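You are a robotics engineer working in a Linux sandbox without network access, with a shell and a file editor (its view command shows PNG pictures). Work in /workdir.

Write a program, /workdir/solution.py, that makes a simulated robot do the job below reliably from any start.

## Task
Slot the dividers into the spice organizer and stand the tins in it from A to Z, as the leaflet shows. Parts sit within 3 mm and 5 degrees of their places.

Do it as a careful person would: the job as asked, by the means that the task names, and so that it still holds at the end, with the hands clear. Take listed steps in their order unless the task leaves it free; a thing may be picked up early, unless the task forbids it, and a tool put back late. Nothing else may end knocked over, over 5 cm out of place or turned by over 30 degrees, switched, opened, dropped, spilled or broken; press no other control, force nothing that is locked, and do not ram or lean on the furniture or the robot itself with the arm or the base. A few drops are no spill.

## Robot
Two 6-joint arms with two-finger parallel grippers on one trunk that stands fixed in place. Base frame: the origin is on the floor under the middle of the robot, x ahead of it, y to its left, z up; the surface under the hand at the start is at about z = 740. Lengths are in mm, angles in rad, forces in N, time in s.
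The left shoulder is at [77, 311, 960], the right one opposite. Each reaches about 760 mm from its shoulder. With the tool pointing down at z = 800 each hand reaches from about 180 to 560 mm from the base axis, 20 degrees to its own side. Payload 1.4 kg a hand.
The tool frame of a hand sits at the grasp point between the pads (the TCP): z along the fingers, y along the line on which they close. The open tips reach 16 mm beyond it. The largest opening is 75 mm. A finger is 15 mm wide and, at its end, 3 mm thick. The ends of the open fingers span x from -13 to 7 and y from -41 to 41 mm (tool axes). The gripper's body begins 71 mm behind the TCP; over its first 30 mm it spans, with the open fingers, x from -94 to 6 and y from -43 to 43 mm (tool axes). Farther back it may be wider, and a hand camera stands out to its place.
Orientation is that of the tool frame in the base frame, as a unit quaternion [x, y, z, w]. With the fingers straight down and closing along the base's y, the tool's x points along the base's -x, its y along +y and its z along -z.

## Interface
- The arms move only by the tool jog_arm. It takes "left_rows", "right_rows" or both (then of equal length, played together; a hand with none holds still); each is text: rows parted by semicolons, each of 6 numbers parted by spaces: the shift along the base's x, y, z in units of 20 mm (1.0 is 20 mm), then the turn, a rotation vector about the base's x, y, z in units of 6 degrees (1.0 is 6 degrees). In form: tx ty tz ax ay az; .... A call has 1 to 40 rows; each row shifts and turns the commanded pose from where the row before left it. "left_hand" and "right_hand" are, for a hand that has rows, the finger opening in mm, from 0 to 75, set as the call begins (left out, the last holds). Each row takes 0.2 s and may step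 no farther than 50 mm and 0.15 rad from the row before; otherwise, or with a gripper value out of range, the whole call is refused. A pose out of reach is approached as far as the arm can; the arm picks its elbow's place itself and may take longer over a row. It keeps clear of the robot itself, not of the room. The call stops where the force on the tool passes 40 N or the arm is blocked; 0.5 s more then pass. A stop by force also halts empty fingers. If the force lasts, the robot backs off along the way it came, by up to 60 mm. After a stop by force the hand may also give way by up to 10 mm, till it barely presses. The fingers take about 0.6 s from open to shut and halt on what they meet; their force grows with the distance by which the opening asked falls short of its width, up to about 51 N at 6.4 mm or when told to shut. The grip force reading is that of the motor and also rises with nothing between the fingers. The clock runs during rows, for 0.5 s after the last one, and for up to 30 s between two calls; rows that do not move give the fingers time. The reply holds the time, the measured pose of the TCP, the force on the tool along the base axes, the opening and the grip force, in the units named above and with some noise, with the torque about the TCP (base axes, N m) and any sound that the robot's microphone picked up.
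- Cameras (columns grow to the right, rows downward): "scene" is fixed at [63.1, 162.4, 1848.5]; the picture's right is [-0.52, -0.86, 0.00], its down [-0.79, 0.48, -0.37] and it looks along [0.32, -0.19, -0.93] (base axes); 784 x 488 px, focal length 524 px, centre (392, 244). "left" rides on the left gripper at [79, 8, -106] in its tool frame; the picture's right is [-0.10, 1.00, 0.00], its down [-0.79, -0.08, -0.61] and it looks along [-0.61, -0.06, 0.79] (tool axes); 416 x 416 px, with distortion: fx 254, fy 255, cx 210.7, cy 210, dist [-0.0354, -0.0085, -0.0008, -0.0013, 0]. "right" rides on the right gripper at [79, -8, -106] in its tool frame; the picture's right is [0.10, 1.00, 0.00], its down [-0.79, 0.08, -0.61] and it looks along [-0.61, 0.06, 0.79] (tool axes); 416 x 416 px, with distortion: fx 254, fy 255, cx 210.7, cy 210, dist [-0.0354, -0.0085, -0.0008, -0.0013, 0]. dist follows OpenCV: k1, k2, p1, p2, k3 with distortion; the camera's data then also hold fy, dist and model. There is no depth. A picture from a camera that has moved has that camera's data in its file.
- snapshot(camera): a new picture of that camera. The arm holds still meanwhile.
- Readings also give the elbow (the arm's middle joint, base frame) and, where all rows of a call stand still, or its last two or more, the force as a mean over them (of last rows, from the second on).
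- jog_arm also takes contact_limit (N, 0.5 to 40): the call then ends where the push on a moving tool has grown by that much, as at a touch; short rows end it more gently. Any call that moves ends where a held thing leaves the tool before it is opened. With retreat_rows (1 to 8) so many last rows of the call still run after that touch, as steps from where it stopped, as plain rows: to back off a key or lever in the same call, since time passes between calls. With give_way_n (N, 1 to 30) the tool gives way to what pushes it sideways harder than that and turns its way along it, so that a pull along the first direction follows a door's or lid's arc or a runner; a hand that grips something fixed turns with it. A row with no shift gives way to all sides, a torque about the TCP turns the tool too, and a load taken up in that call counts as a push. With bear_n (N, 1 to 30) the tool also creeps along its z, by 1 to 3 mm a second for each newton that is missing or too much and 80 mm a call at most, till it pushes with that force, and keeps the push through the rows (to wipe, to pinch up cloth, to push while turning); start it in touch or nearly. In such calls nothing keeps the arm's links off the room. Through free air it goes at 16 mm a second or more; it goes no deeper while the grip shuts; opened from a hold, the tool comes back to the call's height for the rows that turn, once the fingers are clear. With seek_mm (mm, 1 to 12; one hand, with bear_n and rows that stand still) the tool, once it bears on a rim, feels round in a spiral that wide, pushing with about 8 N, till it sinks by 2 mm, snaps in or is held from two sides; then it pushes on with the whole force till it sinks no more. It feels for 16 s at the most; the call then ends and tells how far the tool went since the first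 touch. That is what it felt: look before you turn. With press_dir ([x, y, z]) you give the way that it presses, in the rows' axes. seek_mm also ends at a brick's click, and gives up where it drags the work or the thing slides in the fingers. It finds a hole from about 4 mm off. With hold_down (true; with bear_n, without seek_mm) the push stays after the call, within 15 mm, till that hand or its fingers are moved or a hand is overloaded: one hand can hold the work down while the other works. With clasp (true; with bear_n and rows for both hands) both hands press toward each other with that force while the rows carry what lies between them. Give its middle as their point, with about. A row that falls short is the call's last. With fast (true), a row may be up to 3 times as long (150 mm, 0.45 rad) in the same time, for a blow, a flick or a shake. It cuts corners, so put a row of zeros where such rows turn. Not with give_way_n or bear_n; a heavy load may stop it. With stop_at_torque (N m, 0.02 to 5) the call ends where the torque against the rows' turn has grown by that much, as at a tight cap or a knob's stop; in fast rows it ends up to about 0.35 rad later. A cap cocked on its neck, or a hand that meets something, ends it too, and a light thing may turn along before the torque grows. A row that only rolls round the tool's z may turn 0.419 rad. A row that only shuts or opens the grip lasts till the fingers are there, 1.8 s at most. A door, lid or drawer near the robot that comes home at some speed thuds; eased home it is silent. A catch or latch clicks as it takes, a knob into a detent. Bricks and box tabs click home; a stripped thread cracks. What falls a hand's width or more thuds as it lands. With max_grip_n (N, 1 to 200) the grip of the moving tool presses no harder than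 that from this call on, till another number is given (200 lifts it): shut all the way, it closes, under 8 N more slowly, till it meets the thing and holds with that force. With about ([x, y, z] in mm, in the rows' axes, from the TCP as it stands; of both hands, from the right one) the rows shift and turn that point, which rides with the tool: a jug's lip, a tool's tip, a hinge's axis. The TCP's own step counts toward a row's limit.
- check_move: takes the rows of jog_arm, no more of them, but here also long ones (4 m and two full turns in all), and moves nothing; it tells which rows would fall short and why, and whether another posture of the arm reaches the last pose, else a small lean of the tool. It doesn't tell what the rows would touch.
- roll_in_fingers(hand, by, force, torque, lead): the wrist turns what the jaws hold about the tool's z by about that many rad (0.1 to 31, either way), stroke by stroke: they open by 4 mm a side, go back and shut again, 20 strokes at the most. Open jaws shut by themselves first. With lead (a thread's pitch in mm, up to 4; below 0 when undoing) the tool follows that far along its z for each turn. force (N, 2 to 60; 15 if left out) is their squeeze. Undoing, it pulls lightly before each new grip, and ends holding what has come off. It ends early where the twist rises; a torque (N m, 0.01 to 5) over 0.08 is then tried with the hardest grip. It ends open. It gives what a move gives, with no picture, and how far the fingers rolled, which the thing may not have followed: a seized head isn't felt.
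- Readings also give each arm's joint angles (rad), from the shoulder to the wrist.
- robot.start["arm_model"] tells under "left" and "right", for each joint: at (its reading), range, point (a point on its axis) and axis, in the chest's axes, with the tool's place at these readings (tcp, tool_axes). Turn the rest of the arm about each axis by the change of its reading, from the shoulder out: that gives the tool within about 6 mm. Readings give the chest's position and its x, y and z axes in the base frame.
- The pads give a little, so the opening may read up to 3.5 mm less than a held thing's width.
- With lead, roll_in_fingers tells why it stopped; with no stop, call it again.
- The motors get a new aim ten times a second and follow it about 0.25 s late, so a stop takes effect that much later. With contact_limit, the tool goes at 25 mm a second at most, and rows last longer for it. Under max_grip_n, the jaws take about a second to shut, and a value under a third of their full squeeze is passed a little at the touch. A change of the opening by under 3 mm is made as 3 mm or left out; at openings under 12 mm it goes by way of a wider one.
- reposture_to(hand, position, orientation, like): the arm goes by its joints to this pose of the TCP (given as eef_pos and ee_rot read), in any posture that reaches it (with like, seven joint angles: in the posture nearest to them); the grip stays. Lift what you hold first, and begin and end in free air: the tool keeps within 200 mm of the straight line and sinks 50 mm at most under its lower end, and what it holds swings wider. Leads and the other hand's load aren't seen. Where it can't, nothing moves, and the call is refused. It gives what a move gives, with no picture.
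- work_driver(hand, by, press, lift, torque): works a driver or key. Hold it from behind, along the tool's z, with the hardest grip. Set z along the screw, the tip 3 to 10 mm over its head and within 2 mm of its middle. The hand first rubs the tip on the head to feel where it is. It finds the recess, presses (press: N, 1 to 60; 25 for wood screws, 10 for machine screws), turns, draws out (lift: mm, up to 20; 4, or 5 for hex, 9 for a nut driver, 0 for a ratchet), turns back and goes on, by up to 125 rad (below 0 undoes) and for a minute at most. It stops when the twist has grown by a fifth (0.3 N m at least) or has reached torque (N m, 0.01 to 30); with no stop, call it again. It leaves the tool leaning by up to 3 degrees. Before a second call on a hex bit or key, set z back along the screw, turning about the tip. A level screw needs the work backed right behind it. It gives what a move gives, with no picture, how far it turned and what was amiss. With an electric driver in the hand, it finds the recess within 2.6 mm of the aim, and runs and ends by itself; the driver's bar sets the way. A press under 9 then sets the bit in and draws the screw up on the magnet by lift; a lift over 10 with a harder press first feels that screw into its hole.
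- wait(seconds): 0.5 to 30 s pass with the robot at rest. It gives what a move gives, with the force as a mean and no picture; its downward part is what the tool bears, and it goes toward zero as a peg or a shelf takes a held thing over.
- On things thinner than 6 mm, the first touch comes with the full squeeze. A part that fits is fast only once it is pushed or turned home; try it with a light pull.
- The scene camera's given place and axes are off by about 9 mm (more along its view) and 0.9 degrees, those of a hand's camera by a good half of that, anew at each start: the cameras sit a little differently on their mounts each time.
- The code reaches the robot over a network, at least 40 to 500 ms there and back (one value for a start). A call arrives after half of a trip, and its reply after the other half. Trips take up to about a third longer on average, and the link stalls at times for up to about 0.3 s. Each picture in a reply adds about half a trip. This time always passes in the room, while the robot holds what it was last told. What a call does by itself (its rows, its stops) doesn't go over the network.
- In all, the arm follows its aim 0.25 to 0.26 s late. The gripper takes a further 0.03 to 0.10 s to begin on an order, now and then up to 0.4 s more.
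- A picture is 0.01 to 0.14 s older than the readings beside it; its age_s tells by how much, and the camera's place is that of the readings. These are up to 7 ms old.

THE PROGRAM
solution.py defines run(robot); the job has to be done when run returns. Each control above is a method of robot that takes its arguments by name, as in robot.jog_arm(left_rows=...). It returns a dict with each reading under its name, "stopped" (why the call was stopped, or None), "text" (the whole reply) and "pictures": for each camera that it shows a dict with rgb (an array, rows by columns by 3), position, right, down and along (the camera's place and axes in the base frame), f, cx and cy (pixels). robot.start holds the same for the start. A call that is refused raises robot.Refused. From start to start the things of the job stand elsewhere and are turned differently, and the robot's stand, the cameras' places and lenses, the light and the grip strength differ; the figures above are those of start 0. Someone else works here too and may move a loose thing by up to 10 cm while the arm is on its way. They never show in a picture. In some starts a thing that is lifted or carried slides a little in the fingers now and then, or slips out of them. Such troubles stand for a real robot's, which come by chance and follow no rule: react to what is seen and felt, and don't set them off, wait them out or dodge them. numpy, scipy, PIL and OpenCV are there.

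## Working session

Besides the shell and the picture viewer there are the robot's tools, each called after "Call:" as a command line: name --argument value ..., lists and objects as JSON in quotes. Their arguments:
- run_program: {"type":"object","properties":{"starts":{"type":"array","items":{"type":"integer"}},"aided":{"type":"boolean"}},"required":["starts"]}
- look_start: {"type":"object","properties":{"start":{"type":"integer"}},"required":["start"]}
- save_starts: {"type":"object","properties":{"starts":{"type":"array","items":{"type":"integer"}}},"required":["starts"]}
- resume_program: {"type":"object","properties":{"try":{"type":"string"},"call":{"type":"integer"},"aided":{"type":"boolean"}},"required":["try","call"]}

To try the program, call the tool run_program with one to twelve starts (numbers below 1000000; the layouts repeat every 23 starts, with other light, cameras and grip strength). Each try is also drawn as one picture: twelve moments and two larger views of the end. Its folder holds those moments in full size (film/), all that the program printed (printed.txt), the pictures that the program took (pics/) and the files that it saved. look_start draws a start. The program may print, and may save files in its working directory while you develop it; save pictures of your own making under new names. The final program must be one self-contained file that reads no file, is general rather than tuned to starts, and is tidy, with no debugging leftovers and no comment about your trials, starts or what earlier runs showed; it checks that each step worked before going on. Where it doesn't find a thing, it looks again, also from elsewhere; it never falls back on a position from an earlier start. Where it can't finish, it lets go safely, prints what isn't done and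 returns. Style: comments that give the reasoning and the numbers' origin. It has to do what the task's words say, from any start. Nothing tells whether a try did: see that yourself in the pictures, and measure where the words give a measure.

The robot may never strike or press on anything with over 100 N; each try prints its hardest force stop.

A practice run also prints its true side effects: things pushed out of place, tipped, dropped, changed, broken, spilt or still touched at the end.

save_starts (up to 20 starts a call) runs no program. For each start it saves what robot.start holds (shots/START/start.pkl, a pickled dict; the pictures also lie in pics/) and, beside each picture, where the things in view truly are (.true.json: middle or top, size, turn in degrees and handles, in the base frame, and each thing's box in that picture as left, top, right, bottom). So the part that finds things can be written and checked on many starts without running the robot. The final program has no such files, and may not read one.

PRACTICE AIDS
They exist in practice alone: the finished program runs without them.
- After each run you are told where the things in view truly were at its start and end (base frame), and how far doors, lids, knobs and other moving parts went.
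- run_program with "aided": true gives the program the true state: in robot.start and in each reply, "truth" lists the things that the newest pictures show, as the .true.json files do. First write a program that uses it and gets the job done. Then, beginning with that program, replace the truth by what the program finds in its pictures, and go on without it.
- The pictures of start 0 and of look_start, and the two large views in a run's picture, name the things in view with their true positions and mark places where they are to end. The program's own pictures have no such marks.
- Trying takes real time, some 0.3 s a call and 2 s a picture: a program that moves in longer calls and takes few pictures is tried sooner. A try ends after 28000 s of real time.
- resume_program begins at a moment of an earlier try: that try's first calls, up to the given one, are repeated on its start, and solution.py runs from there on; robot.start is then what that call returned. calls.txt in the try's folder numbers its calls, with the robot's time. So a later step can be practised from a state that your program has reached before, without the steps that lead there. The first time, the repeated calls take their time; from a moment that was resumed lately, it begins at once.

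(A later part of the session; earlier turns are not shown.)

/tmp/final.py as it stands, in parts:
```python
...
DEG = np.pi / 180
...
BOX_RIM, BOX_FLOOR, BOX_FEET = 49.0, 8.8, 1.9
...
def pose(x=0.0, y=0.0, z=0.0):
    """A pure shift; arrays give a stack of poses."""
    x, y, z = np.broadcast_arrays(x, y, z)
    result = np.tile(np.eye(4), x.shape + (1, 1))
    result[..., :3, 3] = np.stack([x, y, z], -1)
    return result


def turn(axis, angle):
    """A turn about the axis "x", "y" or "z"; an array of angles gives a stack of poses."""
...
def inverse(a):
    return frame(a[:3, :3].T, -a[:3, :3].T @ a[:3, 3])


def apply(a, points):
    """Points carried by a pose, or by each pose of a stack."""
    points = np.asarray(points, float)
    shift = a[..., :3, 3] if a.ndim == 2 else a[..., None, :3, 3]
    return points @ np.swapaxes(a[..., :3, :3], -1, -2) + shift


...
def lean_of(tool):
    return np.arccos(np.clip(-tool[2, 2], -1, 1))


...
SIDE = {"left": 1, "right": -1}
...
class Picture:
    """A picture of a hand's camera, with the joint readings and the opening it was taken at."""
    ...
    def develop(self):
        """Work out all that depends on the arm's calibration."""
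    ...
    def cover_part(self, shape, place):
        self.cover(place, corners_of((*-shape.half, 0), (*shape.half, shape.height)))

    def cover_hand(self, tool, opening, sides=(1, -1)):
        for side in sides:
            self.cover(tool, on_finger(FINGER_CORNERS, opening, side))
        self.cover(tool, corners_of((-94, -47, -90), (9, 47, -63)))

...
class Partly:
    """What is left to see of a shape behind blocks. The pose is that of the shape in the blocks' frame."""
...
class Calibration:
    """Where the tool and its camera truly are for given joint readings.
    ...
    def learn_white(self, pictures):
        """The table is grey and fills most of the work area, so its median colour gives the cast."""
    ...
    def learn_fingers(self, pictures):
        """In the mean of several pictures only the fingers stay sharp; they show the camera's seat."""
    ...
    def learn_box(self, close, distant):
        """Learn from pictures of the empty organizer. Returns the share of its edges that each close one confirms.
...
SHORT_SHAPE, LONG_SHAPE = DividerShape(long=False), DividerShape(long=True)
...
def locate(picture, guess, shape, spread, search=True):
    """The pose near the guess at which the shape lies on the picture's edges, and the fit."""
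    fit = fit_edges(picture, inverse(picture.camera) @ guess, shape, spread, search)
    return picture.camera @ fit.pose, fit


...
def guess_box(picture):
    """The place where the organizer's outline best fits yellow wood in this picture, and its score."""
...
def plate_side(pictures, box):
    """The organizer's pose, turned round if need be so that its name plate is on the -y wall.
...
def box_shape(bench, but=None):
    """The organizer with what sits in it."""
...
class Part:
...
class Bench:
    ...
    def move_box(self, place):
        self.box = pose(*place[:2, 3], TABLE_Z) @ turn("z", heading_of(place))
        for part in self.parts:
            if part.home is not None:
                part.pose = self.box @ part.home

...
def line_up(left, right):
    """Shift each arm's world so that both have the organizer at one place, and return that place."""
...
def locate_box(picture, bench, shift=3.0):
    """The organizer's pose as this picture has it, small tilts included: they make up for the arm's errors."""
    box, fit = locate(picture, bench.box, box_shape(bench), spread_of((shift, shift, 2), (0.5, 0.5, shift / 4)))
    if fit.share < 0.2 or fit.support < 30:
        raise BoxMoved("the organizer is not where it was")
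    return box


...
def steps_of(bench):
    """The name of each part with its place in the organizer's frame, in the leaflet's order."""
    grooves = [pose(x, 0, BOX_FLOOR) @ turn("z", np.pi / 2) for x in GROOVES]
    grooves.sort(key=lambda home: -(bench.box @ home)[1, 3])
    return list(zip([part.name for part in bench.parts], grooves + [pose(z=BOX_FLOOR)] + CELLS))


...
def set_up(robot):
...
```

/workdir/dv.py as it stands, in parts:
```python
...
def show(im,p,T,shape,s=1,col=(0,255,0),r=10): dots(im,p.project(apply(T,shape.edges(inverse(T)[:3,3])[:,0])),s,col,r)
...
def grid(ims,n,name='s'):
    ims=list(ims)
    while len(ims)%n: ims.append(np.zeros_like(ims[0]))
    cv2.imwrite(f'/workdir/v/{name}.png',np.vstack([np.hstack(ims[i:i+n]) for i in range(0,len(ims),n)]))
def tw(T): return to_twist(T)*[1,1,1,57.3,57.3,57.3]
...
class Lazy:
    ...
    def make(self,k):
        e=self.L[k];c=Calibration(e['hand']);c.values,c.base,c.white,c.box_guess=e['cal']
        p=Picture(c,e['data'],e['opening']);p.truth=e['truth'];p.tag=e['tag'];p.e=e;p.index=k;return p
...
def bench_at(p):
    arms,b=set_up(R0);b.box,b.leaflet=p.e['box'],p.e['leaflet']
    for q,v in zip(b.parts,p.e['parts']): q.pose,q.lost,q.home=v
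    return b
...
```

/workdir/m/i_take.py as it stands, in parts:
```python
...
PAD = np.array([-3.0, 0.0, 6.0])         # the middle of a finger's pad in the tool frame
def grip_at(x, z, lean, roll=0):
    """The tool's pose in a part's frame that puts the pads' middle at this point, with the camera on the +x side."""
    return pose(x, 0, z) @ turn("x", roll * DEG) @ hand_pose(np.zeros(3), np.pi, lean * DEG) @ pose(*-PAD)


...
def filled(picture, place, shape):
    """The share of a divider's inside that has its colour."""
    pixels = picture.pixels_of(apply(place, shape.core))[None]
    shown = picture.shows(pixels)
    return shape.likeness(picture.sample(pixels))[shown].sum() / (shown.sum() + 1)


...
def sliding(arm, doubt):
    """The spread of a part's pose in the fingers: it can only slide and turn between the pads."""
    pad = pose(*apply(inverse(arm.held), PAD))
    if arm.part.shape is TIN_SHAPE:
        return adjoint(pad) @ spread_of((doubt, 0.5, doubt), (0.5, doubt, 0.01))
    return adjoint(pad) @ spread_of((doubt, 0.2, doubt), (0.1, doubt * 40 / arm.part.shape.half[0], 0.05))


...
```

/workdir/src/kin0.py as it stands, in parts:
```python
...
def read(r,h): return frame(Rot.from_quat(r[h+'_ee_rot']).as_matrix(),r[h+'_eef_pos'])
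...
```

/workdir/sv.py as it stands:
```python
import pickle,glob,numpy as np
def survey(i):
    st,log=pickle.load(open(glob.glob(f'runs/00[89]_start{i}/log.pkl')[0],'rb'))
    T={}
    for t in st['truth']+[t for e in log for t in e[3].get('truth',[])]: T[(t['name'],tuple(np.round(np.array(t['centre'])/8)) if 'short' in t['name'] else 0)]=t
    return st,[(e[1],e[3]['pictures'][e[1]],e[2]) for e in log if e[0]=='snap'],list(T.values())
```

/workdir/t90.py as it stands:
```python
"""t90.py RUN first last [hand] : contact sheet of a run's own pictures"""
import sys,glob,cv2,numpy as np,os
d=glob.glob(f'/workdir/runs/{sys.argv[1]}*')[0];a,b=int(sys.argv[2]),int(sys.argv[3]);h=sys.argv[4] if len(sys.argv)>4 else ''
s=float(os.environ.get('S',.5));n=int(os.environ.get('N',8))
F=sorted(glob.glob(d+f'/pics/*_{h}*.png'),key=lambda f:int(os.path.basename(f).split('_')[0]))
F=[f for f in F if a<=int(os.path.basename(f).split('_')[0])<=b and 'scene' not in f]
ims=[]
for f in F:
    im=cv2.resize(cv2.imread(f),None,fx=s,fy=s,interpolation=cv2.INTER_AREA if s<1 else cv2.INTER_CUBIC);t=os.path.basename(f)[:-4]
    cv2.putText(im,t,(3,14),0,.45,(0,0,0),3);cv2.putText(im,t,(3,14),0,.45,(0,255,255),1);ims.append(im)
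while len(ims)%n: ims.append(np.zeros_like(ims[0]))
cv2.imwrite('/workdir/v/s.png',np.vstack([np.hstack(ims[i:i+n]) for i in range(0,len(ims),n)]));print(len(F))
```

View /workdir/v/s.png

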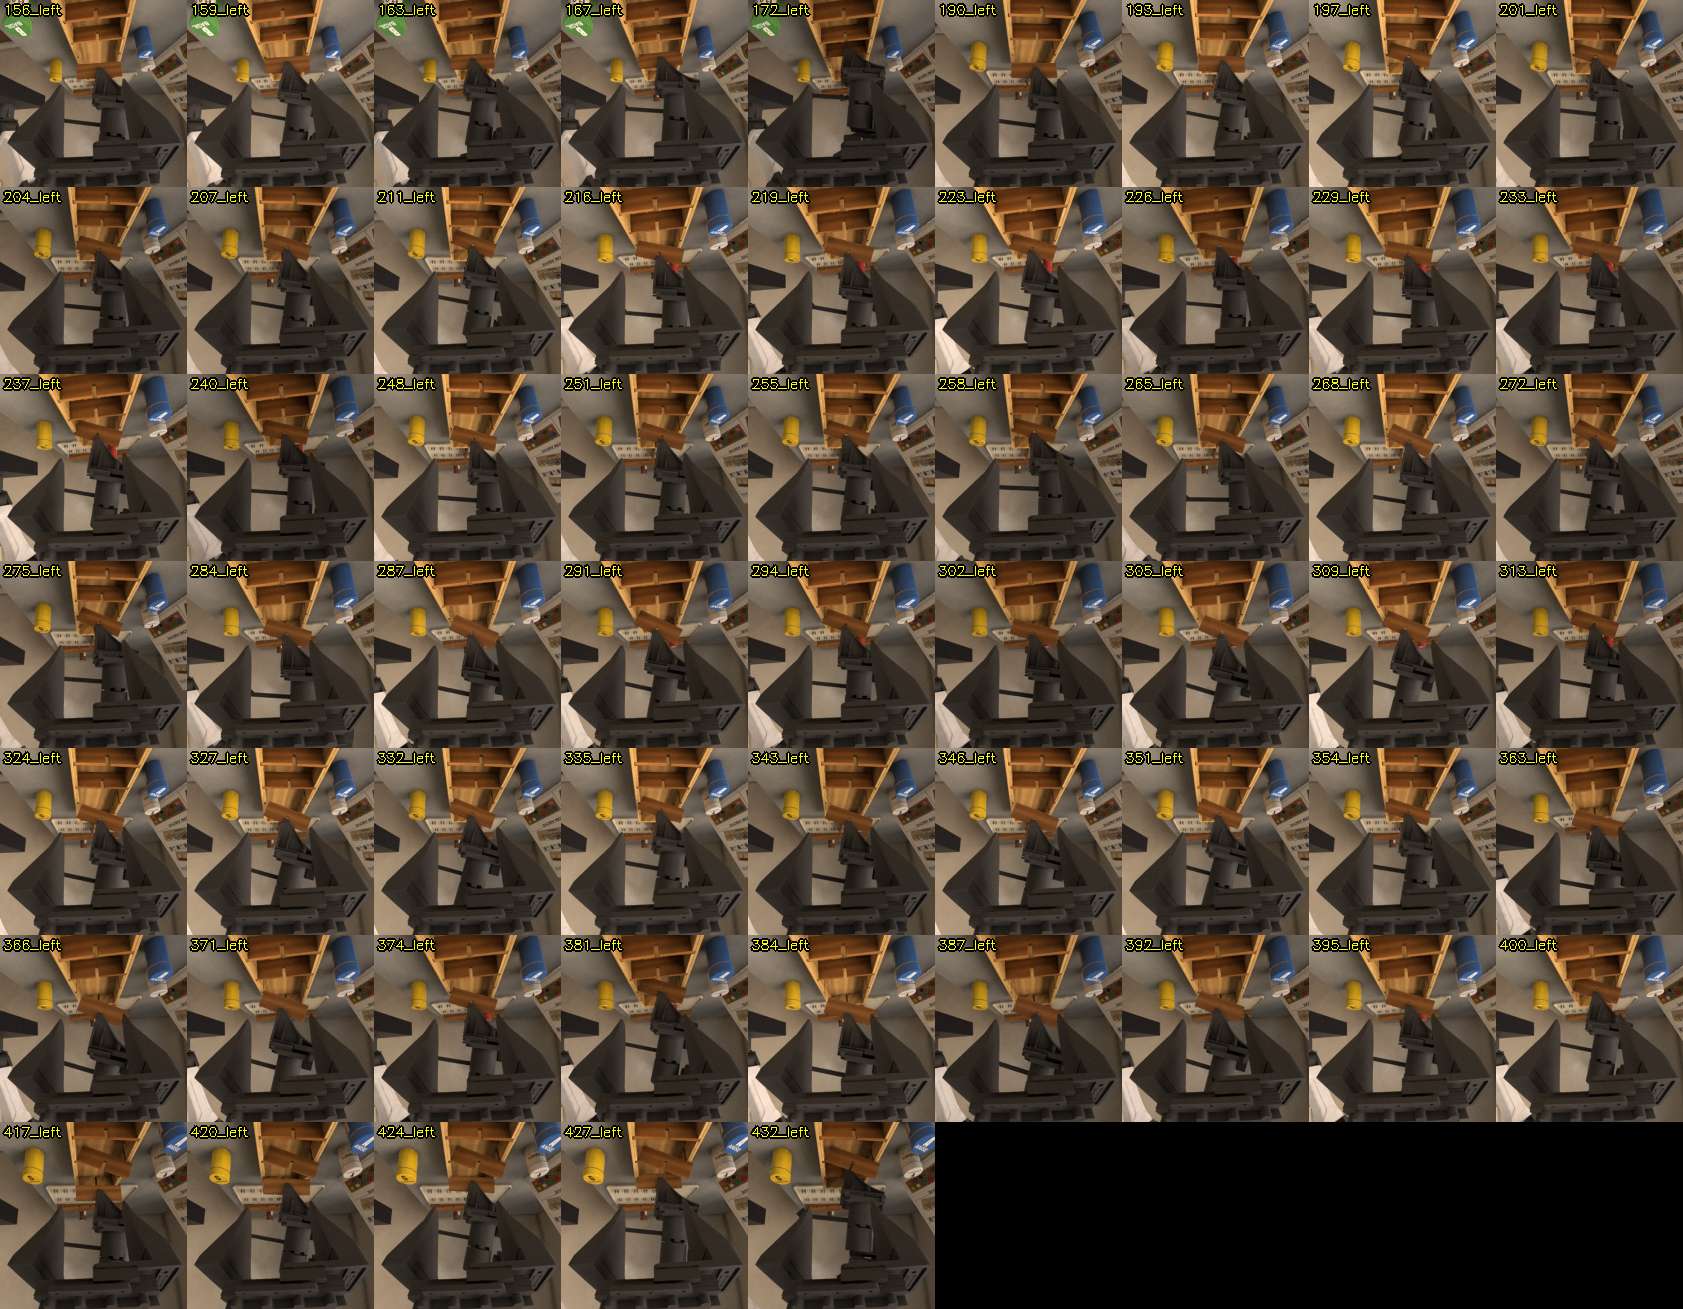

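```bash
cd /workdir && S=1 N=4 python3 t90.py 053_start139 189 212 && sed -n 172,215p runs/053_start139/calls.txt | awk '{printf "%s:%s:%s ",$1,$2,substr($4,1,1)}'
```

```text
14
172:367.0:s 173:367.2:s 174:369.1:j 175:369.3:s 176:369.6:s 177:371.0:j 178:378.7:j 179:378.9:s 180:379.1:s 181:381.8:j 182:383.9:j 183:384.0:s 184:384.4:s 185:386.4:j 186:386.5:s 187:386.8:s 188:388.1:j 189:395.9:j 190:396.1:s 191:396.3:s 192:399.6:j 193:399.8:s 194:400.0:s 195:402.7:j 196:402.8:s 197:403.1:s 198:405.1:j 199:405.2:s 200:405.5:s 201:407.0:j 202:415.3:j 203:415.5:s 204:415.7:s 205:419.0:j 206:419.1:s 207:419.4:s 208:422.2:j 209:423.5:j 210:425.2:j 211:427.5:j 212:429.6:j 213:429.7:s 214:429.9:s 215:432.0:j 
```

View /workdir/v/s.png

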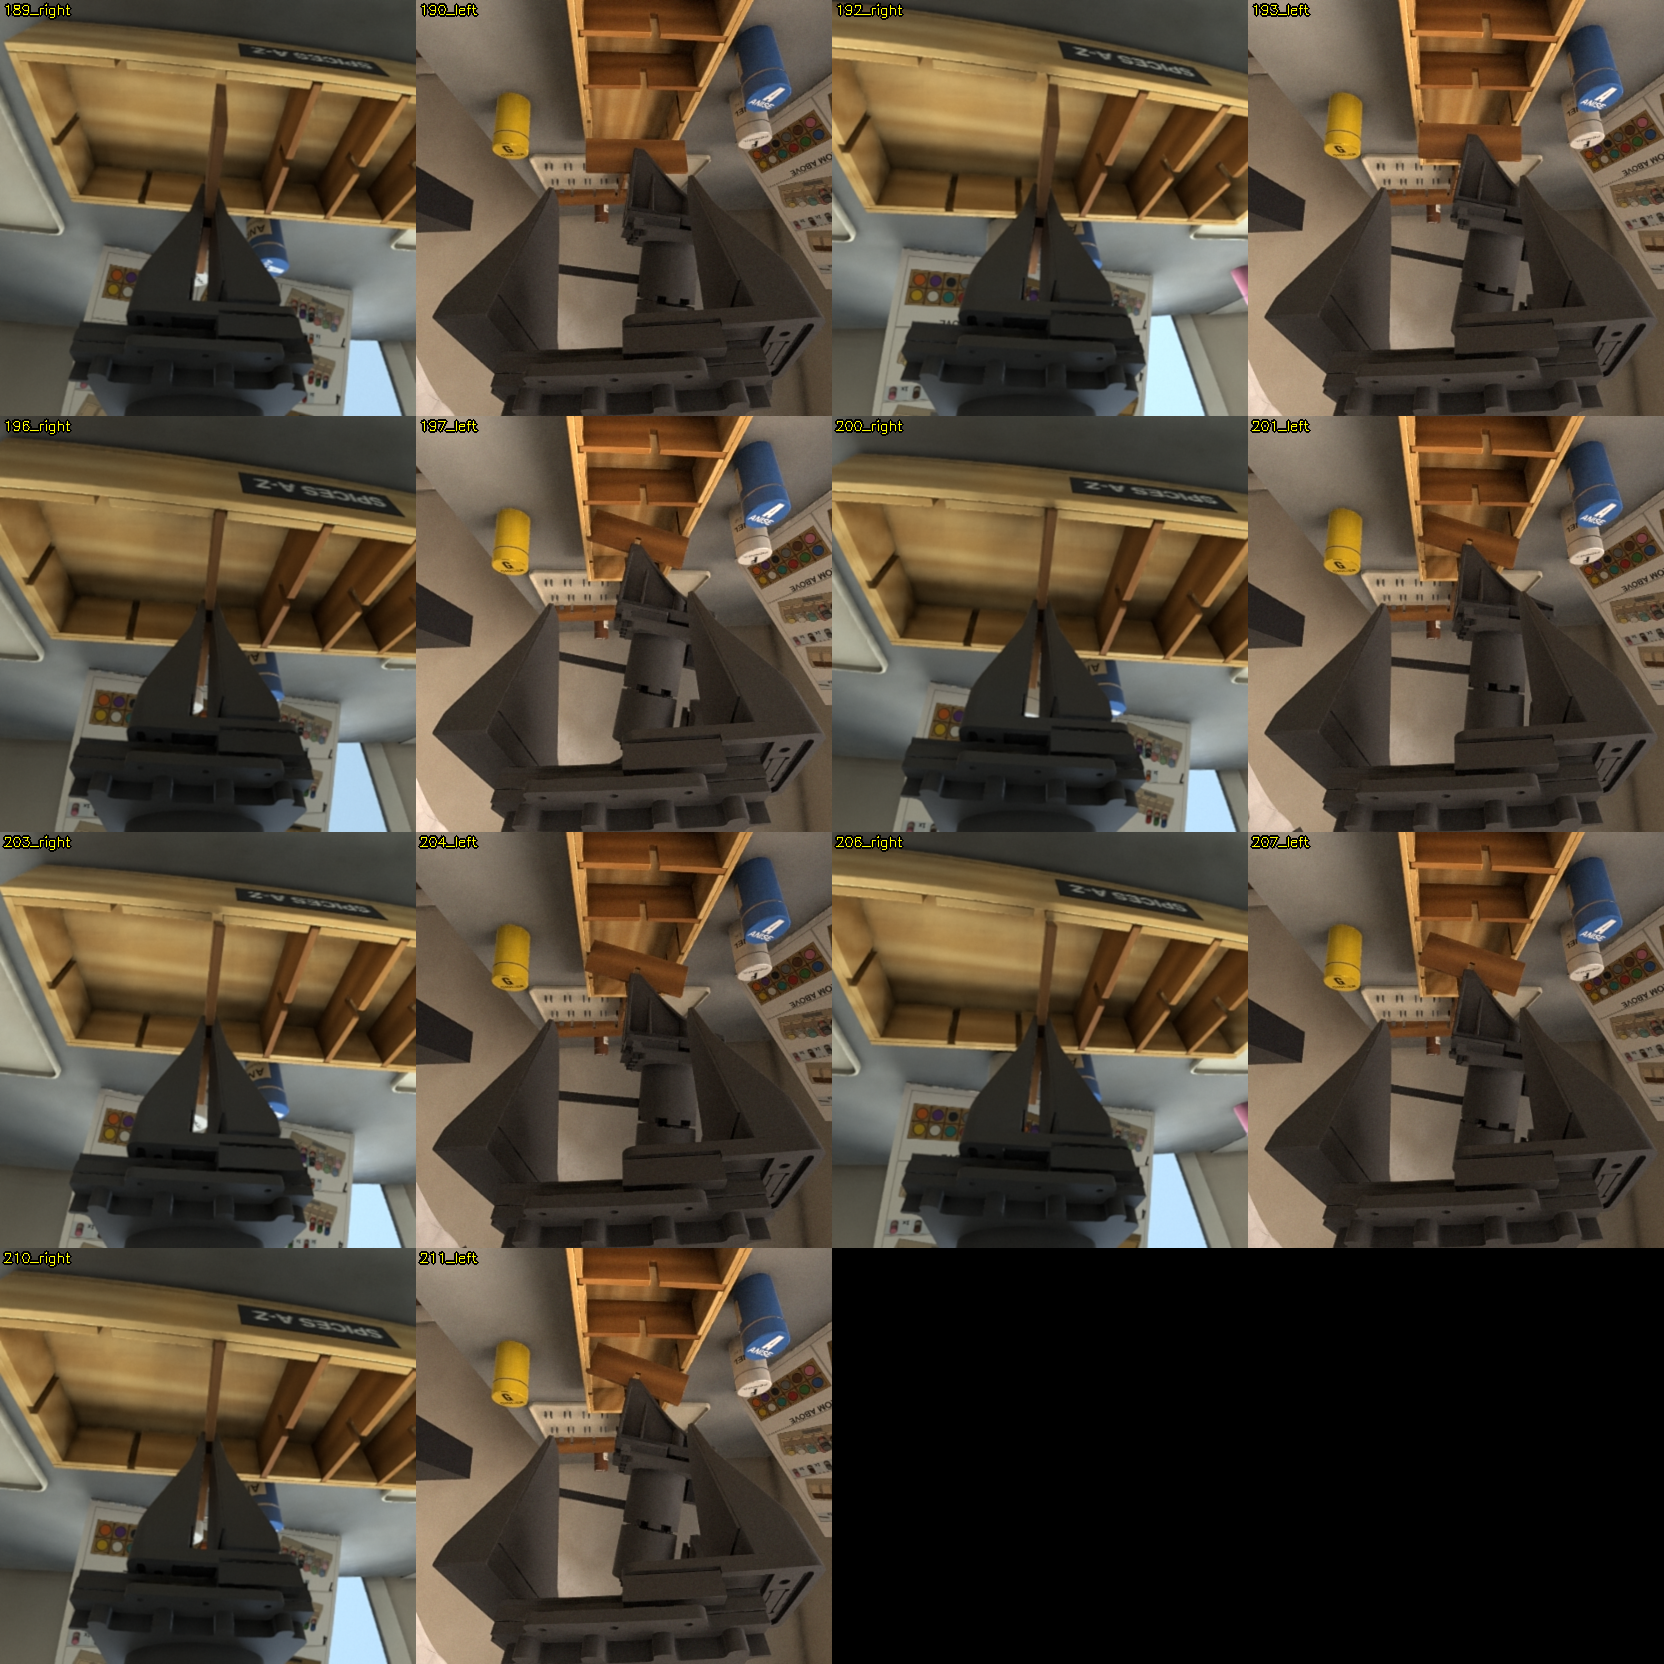

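```bash
cd /workdir && sed -n 30,60p dv.py && cat > t91.py <<'EOF'
# rebuild the calibration of a final-build run from its pictures
from dv import *
import json
def load(d):
    F=sorted([f for f in glob.glob(d+'/pics/*.json') if 'scene' not in f and 'true' not in f],key=lambda f:int(os.path.basename(f).split('_')[0]))
    out=[]
    for f in F:
        k,h=os.path.basename(f)[:-5].split('_');j=json.load(open(f));j['rgb']=cv2.imread(f[:-4]+'png')[...,::-1].copy();out.append((int(k),h,j))
    return out[2:]
def say(*a): pass
if __name__=='__main__':
    d=glob.glob(f'runs/{sys.argv[1]}*')[0];D=load(d);print([(k,h[0]) for k,h,_ in D[:60]])
    C={}
    for h in SIDE:
        c=C[h]=Calibration(h);P=[Picture(c,j,75) for k,hh,j in D[:26] if hh==h];sw,close=P[:8],P[8:]
        c.learn_white(sw);c.learn_fingers(sw);sc,g=zip(*[guess_box(p.develop()) for p in sw]);c.box_guess=g[np.argmax(sc)]
        print(c.learn_box(close,[p for p,s in zip(sw,sc) if s>250]))
    box=line_up(*C.values());box=plate_side([Picture(C[h],j,75) for k,h,j in D[:26]],box);print(tw(box))
    pickle.dump(({h:(c.values,c.base,c.white,c.box_guess) for h,c in C.items()},box),open(f'/tmp/cal_{sys.argv[1]}.pkl','wb'))
EOF
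python3 t91.py 053_start139; cat > t92.py <<'EOF'
import re,glob,numpy as np
rows=[]
for f in glob.glob('/workdir/runs/0[45]*/log.txt'):
    L=open(f).read().splitlines()
    for k,l in enumerate(L):
        if l.startswith('   filled') and L[k+1].startswith('   fit Partly') and 'Partly' in L[k-1]:
            j=k-1;best=[]
            while 'Partly' in L[j]: best.append([float(x) for x in L[j].split()[3:5]]);j-=1
            if 'BoxShape' in L[j]:
                s=max(best,key=lambda b:b[1]);e=[x for x in L[k+1:k+3] if x.startswith('  ends')]
                z=float(re.findall(r'-?[\d.]+',e[0])[2]) if e else 18
                rows.append((*s,float(l.split()[1]),z,float(L[k+1].split()[3]),float(L[k+1].split()[4])))
R=np.array(rows);np.set_printoptions(precision=2,suppress=True)
for n,m in (('high',R[:,3]>2),('threaded',(R[:,3]<=2)&(R[:,3]>-30)),('seated',R[:,3]<=-30)):
    print(n,m.sum());print(np.percentile(R[m][:,[0,1,2,4,5]],[0,1,5,25,50],axis=0).T)
EOF
python3 t92.py
```

```text
        e=self.L[k];c=Calibration(e['hand']);c.values,c.base,c.white,c.box_guess=e['cal']
        p=Picture(c,e['data'],e['opening']);p.truth=e['truth'];p.tag=e['tag'];p.e=e;p.index=k;return p
    def __getitem__(self,k):
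        if isinstance(k,slice): return [self[i] for i in range(len(self.L))[k]]
        if k not in self.c: self.c[k]=self.make(k)
        return self.c[k]
    def tagged(self,t): return (self.make(k) for k,e in enumerate(self.L) if e['tag'].startswith(t))
def load(run): return Lazy(pickle.load(open(glob.glob(f'/workdir/runs/{run}*')[0]+'/log.pkl','rb')))
def checkpoint(*a): pass
SAID=[]
def say(*a): SAID.append(a)
class TinStub: half=np.array([20.,20.]);height=70.;rounding=20.
def shape_of(n): return LONG_SHAPE if 'long' in n else SHORT_SHAPE if 'short' in n else TinStub
def world(i):
    T=survey(23+i)[2];bench=Bench();bench.box=tpose(T[0])
    bench.parts=[Part(t['name'],shape_of(t['name']),tpose(t)) for t in T[1:]]
    A={h:Calibration(h) for h in SIDE}
    for a in A.values(): a.bench=bench
    return bench,A
def tpl(): pass

class R0:
    start={h+'_ee_rot':[0,1,0,0] for h in SIDE}|{h+'_eef_pos':[260,460*SIDE[h],970] for h in SIDE}|{h+'_gripper_width':75 for h in SIDE}
def bench_at(p):
    arms,b=set_up(R0);b.box,b.leaflet=p.e['box'],p.e['leaflet']
    for q,v in zip(b.parts,p.e['parts']): q.pose,q.lost,q.home=v
    return b
def final_cal(P,n=None):
    """give the survey pictures their arm's final calibration"""
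    for h in SIDE:
        last=[p for p in P if p.e['hand']==h and p.e['leaflet'] is not None][0].arm
[(4, 'l'), (6, 'l'), (9, 'l'), (11, 'l'), (14, 'l'), (16, 'l'), (19, 'l'), (21, 'l'), (24, 'l'), (26, 'l'), (29, 'l'), (31, 'l'), (34, 'l'), (38, 'r'), (41, 'r'), (43, 'r'), (46, 'r'), (48, 'r'), (51, 'r'), (53, 'r'), (56, 'r'), (59, 'r'), (61, 'r'), (64, 'r'), (66, 'r'), (69, 'r'), (72, 'r'), (75, 'r'), (85, 'r'), (86, 'l'), (88, 'r'), (89, 'l'), (93, 'r'), (94, 'l'), (96, 'r'), (97, 'l'), (102, 'r'), (103, 'l'), (109, 'r'), (112, 'r'), (120, 'r'), (121, 'l'), (123, 'r'), (124, 'l'), (128, 'r'), (129, 'l'), (131, 'r'), (132, 'l'), (136, 'r'), (137, 'l'), (143, 'r'), (146, 'r'), (155, 'r'), (156, 'l'), (158, 'r'), (159, 'l'), (162, 'r'), (163, 'l'), (166, 'r'), (167, 'l')]
[0.63 0.58 0.57 0.42 0.47]
[0.49 0.46 0.55 0.64 0.59]
[ 473.55 -122.62  740.     -0.     -0.    -90.86]
high 458
[[ 0.13  0.31  0.34  0.43  0.48]
 [40.   42.   46.   55.   61.  ]
 [ 0.51  0.7   0.93  0.97  0.98]
 [ 0.15  0.25  0.29  0.36  0.42]
 [13.   17.   20.   27.   33.  ]]
threaded 435
[[ 0.18  0.3   0.37  0.42  0.45]
 [34.   39.   42.   49.   55.  ]
 [ 0.57  0.77  0.92  0.97  0.98]
 [ 0.22  0.24  0.28  0.35  0.4 ]
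 [12.   15.34 19.   24.   30.  ]]
seated 195
[[ 0.23  0.27  0.3   0.37  0.42]
 [13.   14.94 17.   24.   36.  ]
 [ 0.49  0.58  0.8   0.91  0.95]
 [ 0.04  0.11  0.15  0.23  0.29]
 [ 2.    6.76 11.   16.   21.  ]]
```

```bash
cd /workdir && cat > t93.py <<'EOF'
# wide search in gauge: logged pairs (nominal) and the failed try
from dv import *
import t91
from multiprocessing import Pool
def prep(own,side,bench,shape,held,opening):
    tool=own.tool;own.cover_part(shape,tool@held);box=locate_box(own,bench)
    side.cover_part(shape,tool@held);side.cover_hand(tool,opening)
    seen_tool=locate_box(side,bench)@inverse(box)@tool;side.develop()
    side.cover_hand(seen_tool,opening,sides=[np.sign(apply(inverse(tool),side.camera[:3,3])[1])])
    return box,tool,seen_tool
class A: pass
def options(side,bench,box,tool,seen_tool,shape,held,doubt,shifts):
    pad=pose(*apply(inverse(held),PAD));out=[]
    for slide,angle in shifts:
        g=held@pose(z=-slide)@pad@turn('y',angle*DEG)@inverse(pad)
        a=A();a.held=g;a.part=Part('',shape)
        f,fit=locate(side,seen_tool@g,Partly(shape,box_shape(bench).blocks,inverse(box)@tool@g),sliding(a,doubt))
        out.append((fit.support,fit.share,filled(side,f,shape),inverse(seen_tool)@f))
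    return out
def rel(h0,h):
    a,b=inverse(h0),inverse(h);d=apply(b,PAD)-apply(a,PAD)
    return np.array([d[0],d[2],(np.arctan2(-b[0,2],-b[2,2])-np.arctan2(-a[0,2],-a[2,2]))/DEG])
def wide(shape): return list(product((0,8,16),np.arange(-4,5)*9*56.5/shape.half[0]))
def one(run):
    L=load(run);rows=[]
    for k,e in enumerate(L.L):
        if e['tag'].startswith('gauge<thread') and e['part'] is not None:
            own,side=L.make(k),L.make(k+1);bench=bench_at(own);shape=bench.parts[e['part']].shape
            box,tool,st=prep(own,side,bench,shape,e['held'],e['opening'])
            z=apply(inverse(box)@tool@e['held'],(0,0,0))[2]-BOX_RIM
            if z<-25: continue
            t=time.time();n=options(side,bench,box,tool,st,shape,e['held'],2,[(0,0)])[0];w=options(side,bench,box,tool,st,shape,e['held'],3,wide(shape));t=time.time()-t
            far=[o for o in w if (np.abs(rel(n[3],o[3]))*[1,1,shape.half[0]/57]).max()>4]
            b=max(far,key=lambda o:o[0]*o[2]**2)
            rows.append((k,z,*n[:3],*b[:3],*rel(n[3],b[3]),b[0]*b[2]**2/(n[0]*n[2]**2),t))
    return np.array(rows)
if __name__=='__main__':
    R=Pool(2).map(one,['052_start102','052_start106','052_start118','052_start122'],1)
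    for r in R: print(len(r),'median ratio',np.median(r[:,-2]).round(2));print(r[np.argsort(-r[:,-2])[:4]])
EOF
time python3 t93.py
```

```text
27 median ratio 0.45
[[ 46.    -9.6   52.69   0.59   0.89  40.41   0.38   0.97  -0.25   1.88   5.45   0.9    0.65]
 [ 58.    -9.14  39.87   0.36   0.95  27.91   0.27   0.96  -0.53  -0.69  -4.62   0.71   0.68]
 [ 94.    20.08 175.67   0.47   0.99 119.81   0.32   0.99  -5.99  -0.03  -0.05   0.68   1.35]
 [ 98.    -0.08 183.38   0.49   0.99 116.67   0.32   0.98   0.13  -1.39   1.44   0.63   1.37]]
30 median ratio 0.34
[[ 94.     1.95  47.6    0.4    0.98  42.17   0.37   0.98   0.16   3.41   4.46   0.89   0.74]
 [ 80.     9.32  55.01   0.45   0.98  37.63   0.31   0.97  -7.53  -0.04  -0.84   0.67   0.77]
 [100.    -0.23  45.38   0.39   0.98  23.02   0.2    0.98  -0.12   1.61  -4.72   0.51   0.72]
 [ 96.    19.59  49.14   0.42   0.97  24.58   0.21   0.97   1.03   3.42   5.09   0.5    0.76]]
24 median ratio 0.31
[[33.   10.22 42.99  0.36  0.93 26.32  0.22  0.94 -0.73  3.06 -4.41  0.63  0.63]
 [35.    1.64 45.92  0.4   0.9  25.72  0.23  0.92 -0.03  9.75  9.65  0.59  0.63]
 [85.   -9.82 40.34  0.36  0.98 26.81  0.22  0.91  0.79  9.22 16.95  0.58  0.65]
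 [67.   20.34 40.89  0.4   0.98 18.82  0.17  0.98  1.94 -3.71  7.02  0.46  0.68]]
24 median ratio 0.33
[[68.   -1.03 46.54  0.39  0.98 25.1   0.18  0.91  5.21  9.95 18.12  0.46  0.69]
 [70.   -9.56 46.44  0.4   0.98 21.47  0.16  0.98  1.15  5.72 13.75  0.46  0.69]
 [34.   -9.87 48.12  0.44  0.98 23.17  0.19  0.94 -0.26  6.66 16.83  0.45  0.64]
 [58.   -8.96 52.59  0.48  0.98 27.22  0.21  0.91  2.96 10.2  18.92  0.45  0.65]]
real	0m51.935s
user	1m37.760s
sys	0m1.442s
```

```bash
cd /workdir && cat > t94.py <<'EOF'
from t93 import *
C,box0=pickle.load(open('/tmp/cal_053_start139.pkl','rb'));Cal={}
for h in C: c=Cal[h]=Calibration(h);c.values,c.base,c.white,c.box_guess=C[h]
D=t91.load(glob.glob('runs/053_start139')[0]);by={k:(h,j) for k,h,j in D}
arms,bench=set_up(R0);bench.move_box(box0)
for p,(n,home) in list(zip(bench.parts,steps_of(bench)))[:3]: p.home=home;p.lost=False
bench.move_box(box0)
pairs=[k for k in by if 185<=k<=401 and by[k][0]=='right' and by.get(k+1,'x')[0]=='left']
own=Picture(Cal['right'],by[189][1],4.);slot=box0@steps_of(bench)[3][1]
lean=lean_of(own.tool);print(lean/DEG,apply(inverse(slot)@own.tool,PAD))
held=h0=inverse(grip_at(0,25,round(lean/DEG/5)*5));ims=[]
for k in pairs:
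    own,side=Picture(Cal['right'],by[k][1],4.),Picture(Cal['left'],by[k+1][1],75)
    box,tool,st=prep(own,side,bench,SHORT_SHAPE,held,4.)
    n=options(side,bench,box,tool,st,SHORT_SHAPE,held,2,[(0,0)])[0];w=options(side,bench,box,tool,st,SHORT_SHAPE,held,3,wide(SHORT_SHAPE))
    b=max(w+[n],key=lambda o:o[0]*o[2]**2);stale=options(side,bench,box,tool,st,SHORT_SHAPE,h0 if k<195 else h1,2,[(0,0)])[0]
    if k<195: h1=b[3]
    print(k,'near',np.array(n[:3]),'best',np.array(b[:3]),rel(h0,b[3]),'stale',np.array(stale[:3]));held=b[3]
    im=big(side,2);show(im,side,inverse(side.camera)@st@held,SHORT_SHAPE,2);im=im[150:450,250:600].copy();txt(im,k);ims.append(im)
grid(ims[::3],5)
EOF
python3 t94.py | cut -c1-150
```

```text
10.305044133116848 [ 0.92  0.51 86.17]
189 near [46.37  0.38  0.98] best [48.81  0.41  0.98] [-3.6  -1.86 -0.28] stale [46.37  0.38  0.98]
192 near [52.96  0.44  0.98] best [53.73  0.45  0.98] [-4.08 -2.   -0.51] stale [50.64  0.42  0.98]
196 near [20.5   0.18  0.76] best [53.83  0.44  0.98] [ -4.5   13.06 -16.36] stale [20.5   0.18  0.76]
200 near [49.12  0.42  0.98] best [49.73  0.42  0.98] [ -3.77  13.34 -18.93] stale [11.82  0.1   0.65]
203 near [59.46  0.47  0.98] best [59.46  0.47  0.98] [ -4.69  13.36 -19.08] stale [22.89  0.19  0.72]
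206 near [56.73  0.44  0.98] best [56.91  0.44  0.98] [ -4.73  13.22 -19.34] stale [18.3   0.15  0.71]
210 near [53.5   0.43  0.98] best [53.79  0.44  0.98] [ -4.71  13.28 -19.29] stale [9.56 0.08 0.66]
215 near [60.27  0.47  0.98] best [60.72  0.47  0.98] [ -4.2   13.22 -19.26] stale [20.13  0.16  0.67]
218 near [65.75  0.5   0.98] best [65.91  0.5   0.98] [ -4.38  13.22 -19.23] stale [24.19  0.2   0.55]
222 near [56.63  0.46  0.98] best [56.63  0.46  0.98] [ -4.54  13.22 -19.38] stale [13.54  0.11  0.69]
225 near [56.03  0.46  0.98] best [56.03  0.46  0.98] [ -4.67  13.3  -19.39] stale [23.94  0.2   0.7 ]
228 near [59.51  0.46  0.98] best [59.91  0.46  0.98] [ -4.31  13.27 -19.29] stale [17.31  0.14  0.67]
232 near [68.33  0.53  0.98] best [68.36  0.53  0.98] [ -4.26  13.19 -19.14] stale [24.58  0.2   0.56]
236 near [60.49  0.49  0.98] best [60.58  0.49  0.98] [ -4.64  13.16 -19.56] stale [19.2   0.16  0.65]
239 near [55.5   0.46  0.98] best [56.01  0.46  0.98] [ -4.91  13.14 -20.5 ] stale [20.79  0.17  0.69]
247 near [57.12  0.46  0.98] best [57.12  0.46  0.98] [ -4.46  13.57 -19.98] stale [11.23  0.09  0.61]
250 near [60.92  0.48  0.98] best [61.23  0.48  0.98] [ -4.36  13.47 -19.86] stale [16.33  0.13  0.7 ]
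254 near [59.43  0.49  0.98] best [59.43  0.49  0.98] [ -4.7   13.54 -19.99] stale [14.77  0.12  0.68]
257 near [61.91  0.52  0.98] best [61.87  0.52  0.98] [ -4.53  13.63 -21.38] stale [20.89  0.17  0.66]
264 near [54.81  0.44  0.98] best [63.2   0.52  0.98] [ -4.79  13.29 -27.89] stale [15.82  0.13  0.52]
267 near [63.43  0.52  0.98] best [64.3   0.52  0.98] [ -4.74  13.21 -27.76] stale [11.5   0.11  0.57]
271 near [59.07  0.49  0.98] best [59.43  0.49  0.98] [ -4.98  13.44 -28.03] stale [17.68  0.15  0.65]
274 near [60.89  0.49  0.98] best [60.89  0.49  0.98] [ -4.94  13.66 -27.81] stale [18.03  0.15  0.67]
283 near [60.26  0.5   0.98] best [61.6   0.49  0.98] [ -5.65  13.13 -27.4 ] stale [15.4   0.14  0.87]
286 near [64.99  0.55  0.98] best [65.1   0.55  0.98] [ -4.8   13.07 -27.1 ] stale [17.07  0.15  0.81]
290 near [66.61  0.51  0.98] best [67.16  0.51  0.98] [ -4.93  13.   -27.19] stale [14.72  0.12  0.54]
293 near [63.09  0.51  0.98] best [63.09  0.51  0.98] [ -4.92  13.16 -27.19] stale [20.58  0.17  0.48]
301 near [58.12  0.46  0.98] best [65.4   0.51  0.98] [ -4.17  12.63 -21.13] stale [22.81  0.19  0.87]
304 near [70.9   0.62  0.98] best [70.9   0.62  0.98] [ -4.14  12.52 -20.96] stale [11.13  0.11  0.72]
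308 near [62.83  0.49  0.98] best [62.83  0.49  0.98] [ -4.33  12.46 -21.12] stale [18.23  0.15  0.53]
312 near [68.69  0.54  0.98] best [68.69  0.54  0.98] [ -4.44  12.8  -21.18] stale [17.58  0.15  0.47]
323 near [59.49  0.49  0.98] best [61.29  0.51  0.98] [ -3.92  12.68 -17.5 ] stale [14.24  0.14  0.59]
326 near [65.35  0.51  0.98] best [65.42  0.51  0.98] [ -3.86  12.65 -17.2 ] stale [15.87  0.13  0.63]
331 near [71.72  0.57  0.98] best [73.33  0.58  0.98] [ -4.02  12.83 -17.26] stale [8.39 0.07 0.67]
334 near [67.53  0.54  0.98] best [67.61  0.54  0.98] [ -4.09  12.94 -17.28] stale [23.08  0.19  0.76]
342 near [57.03  0.5   0.98] best [57.4   0.5   0.98] [ -3.61  12.17 -18.1 ] stale [13.75  0.13  0.59]
345 near [67.04  0.53  0.98] best [67.2   0.53  0.98] [ -3.76  11.86 -18.14] stale [20.3   0.17  0.45]
350 near [68.23  0.55  0.98] best [68.28  0.55  0.98] [ -4.04  12.12 -18.18] stale [13.66  0.11  0.62]
353 near [68.95  0.55  0.98] best [69.36  0.55  0.98] [ -3.79  12.56 -18.05] stale [20.37  0.17  0.74]
362 near [48.48  0.43  0.98] best [48.6   0.43  0.98] [ -3.52  11.46 -19.39] stale [5.64 0.05 0.83]
365 near [45.93  0.42  0.98] best [45.93  0.42  0.98] [ -3.68  11.25 -19.38] stale [14.21  0.14  0.96]
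370 near [62.53  0.49  0.98] best [62.63  0.49  0.98] [ -3.93  11.46 -19.46] stale [22.56  0.19  0.76]
373 near [66.34  0.53  0.98] best [66.39  0.53  0.98] [ -4.64  11.52 -19.52] stale [18.09  0.15  0.67]
380 near [52.31  0.49  0.96] best [52.5   0.49  0.96] [ -4.14  11.49 -18.39] stale [12.94  0.12  0.71]
383 near [49.9   0.46  0.98] best [50.13  0.46  0.98] [ -3.5   11.15 -18.19] stale [7.55 0.07 0.84]
386 near [46.09  0.43  0.98] best [46.09  0.43  0.98] [ -3.59  11.02 -18.09] stale [10.56  0.1   0.92]
391 near [67.08  0.53  0.98] best [67.37  0.53  0.98] [ -3.9   11.09 -18.17] stale [22.7   0.19  0.78]
394 near [68.71  0.58  0.98] best [68.71  0.58  0.98] [ -3.93  11.44 -18.06] stale [11.96  0.11  0.69]
399 near [59.17  0.55  0.98] best [59.19  0.55  0.98] [ -4.17  11.49 -18.23] stale [11.04  0.1   0.71]
```

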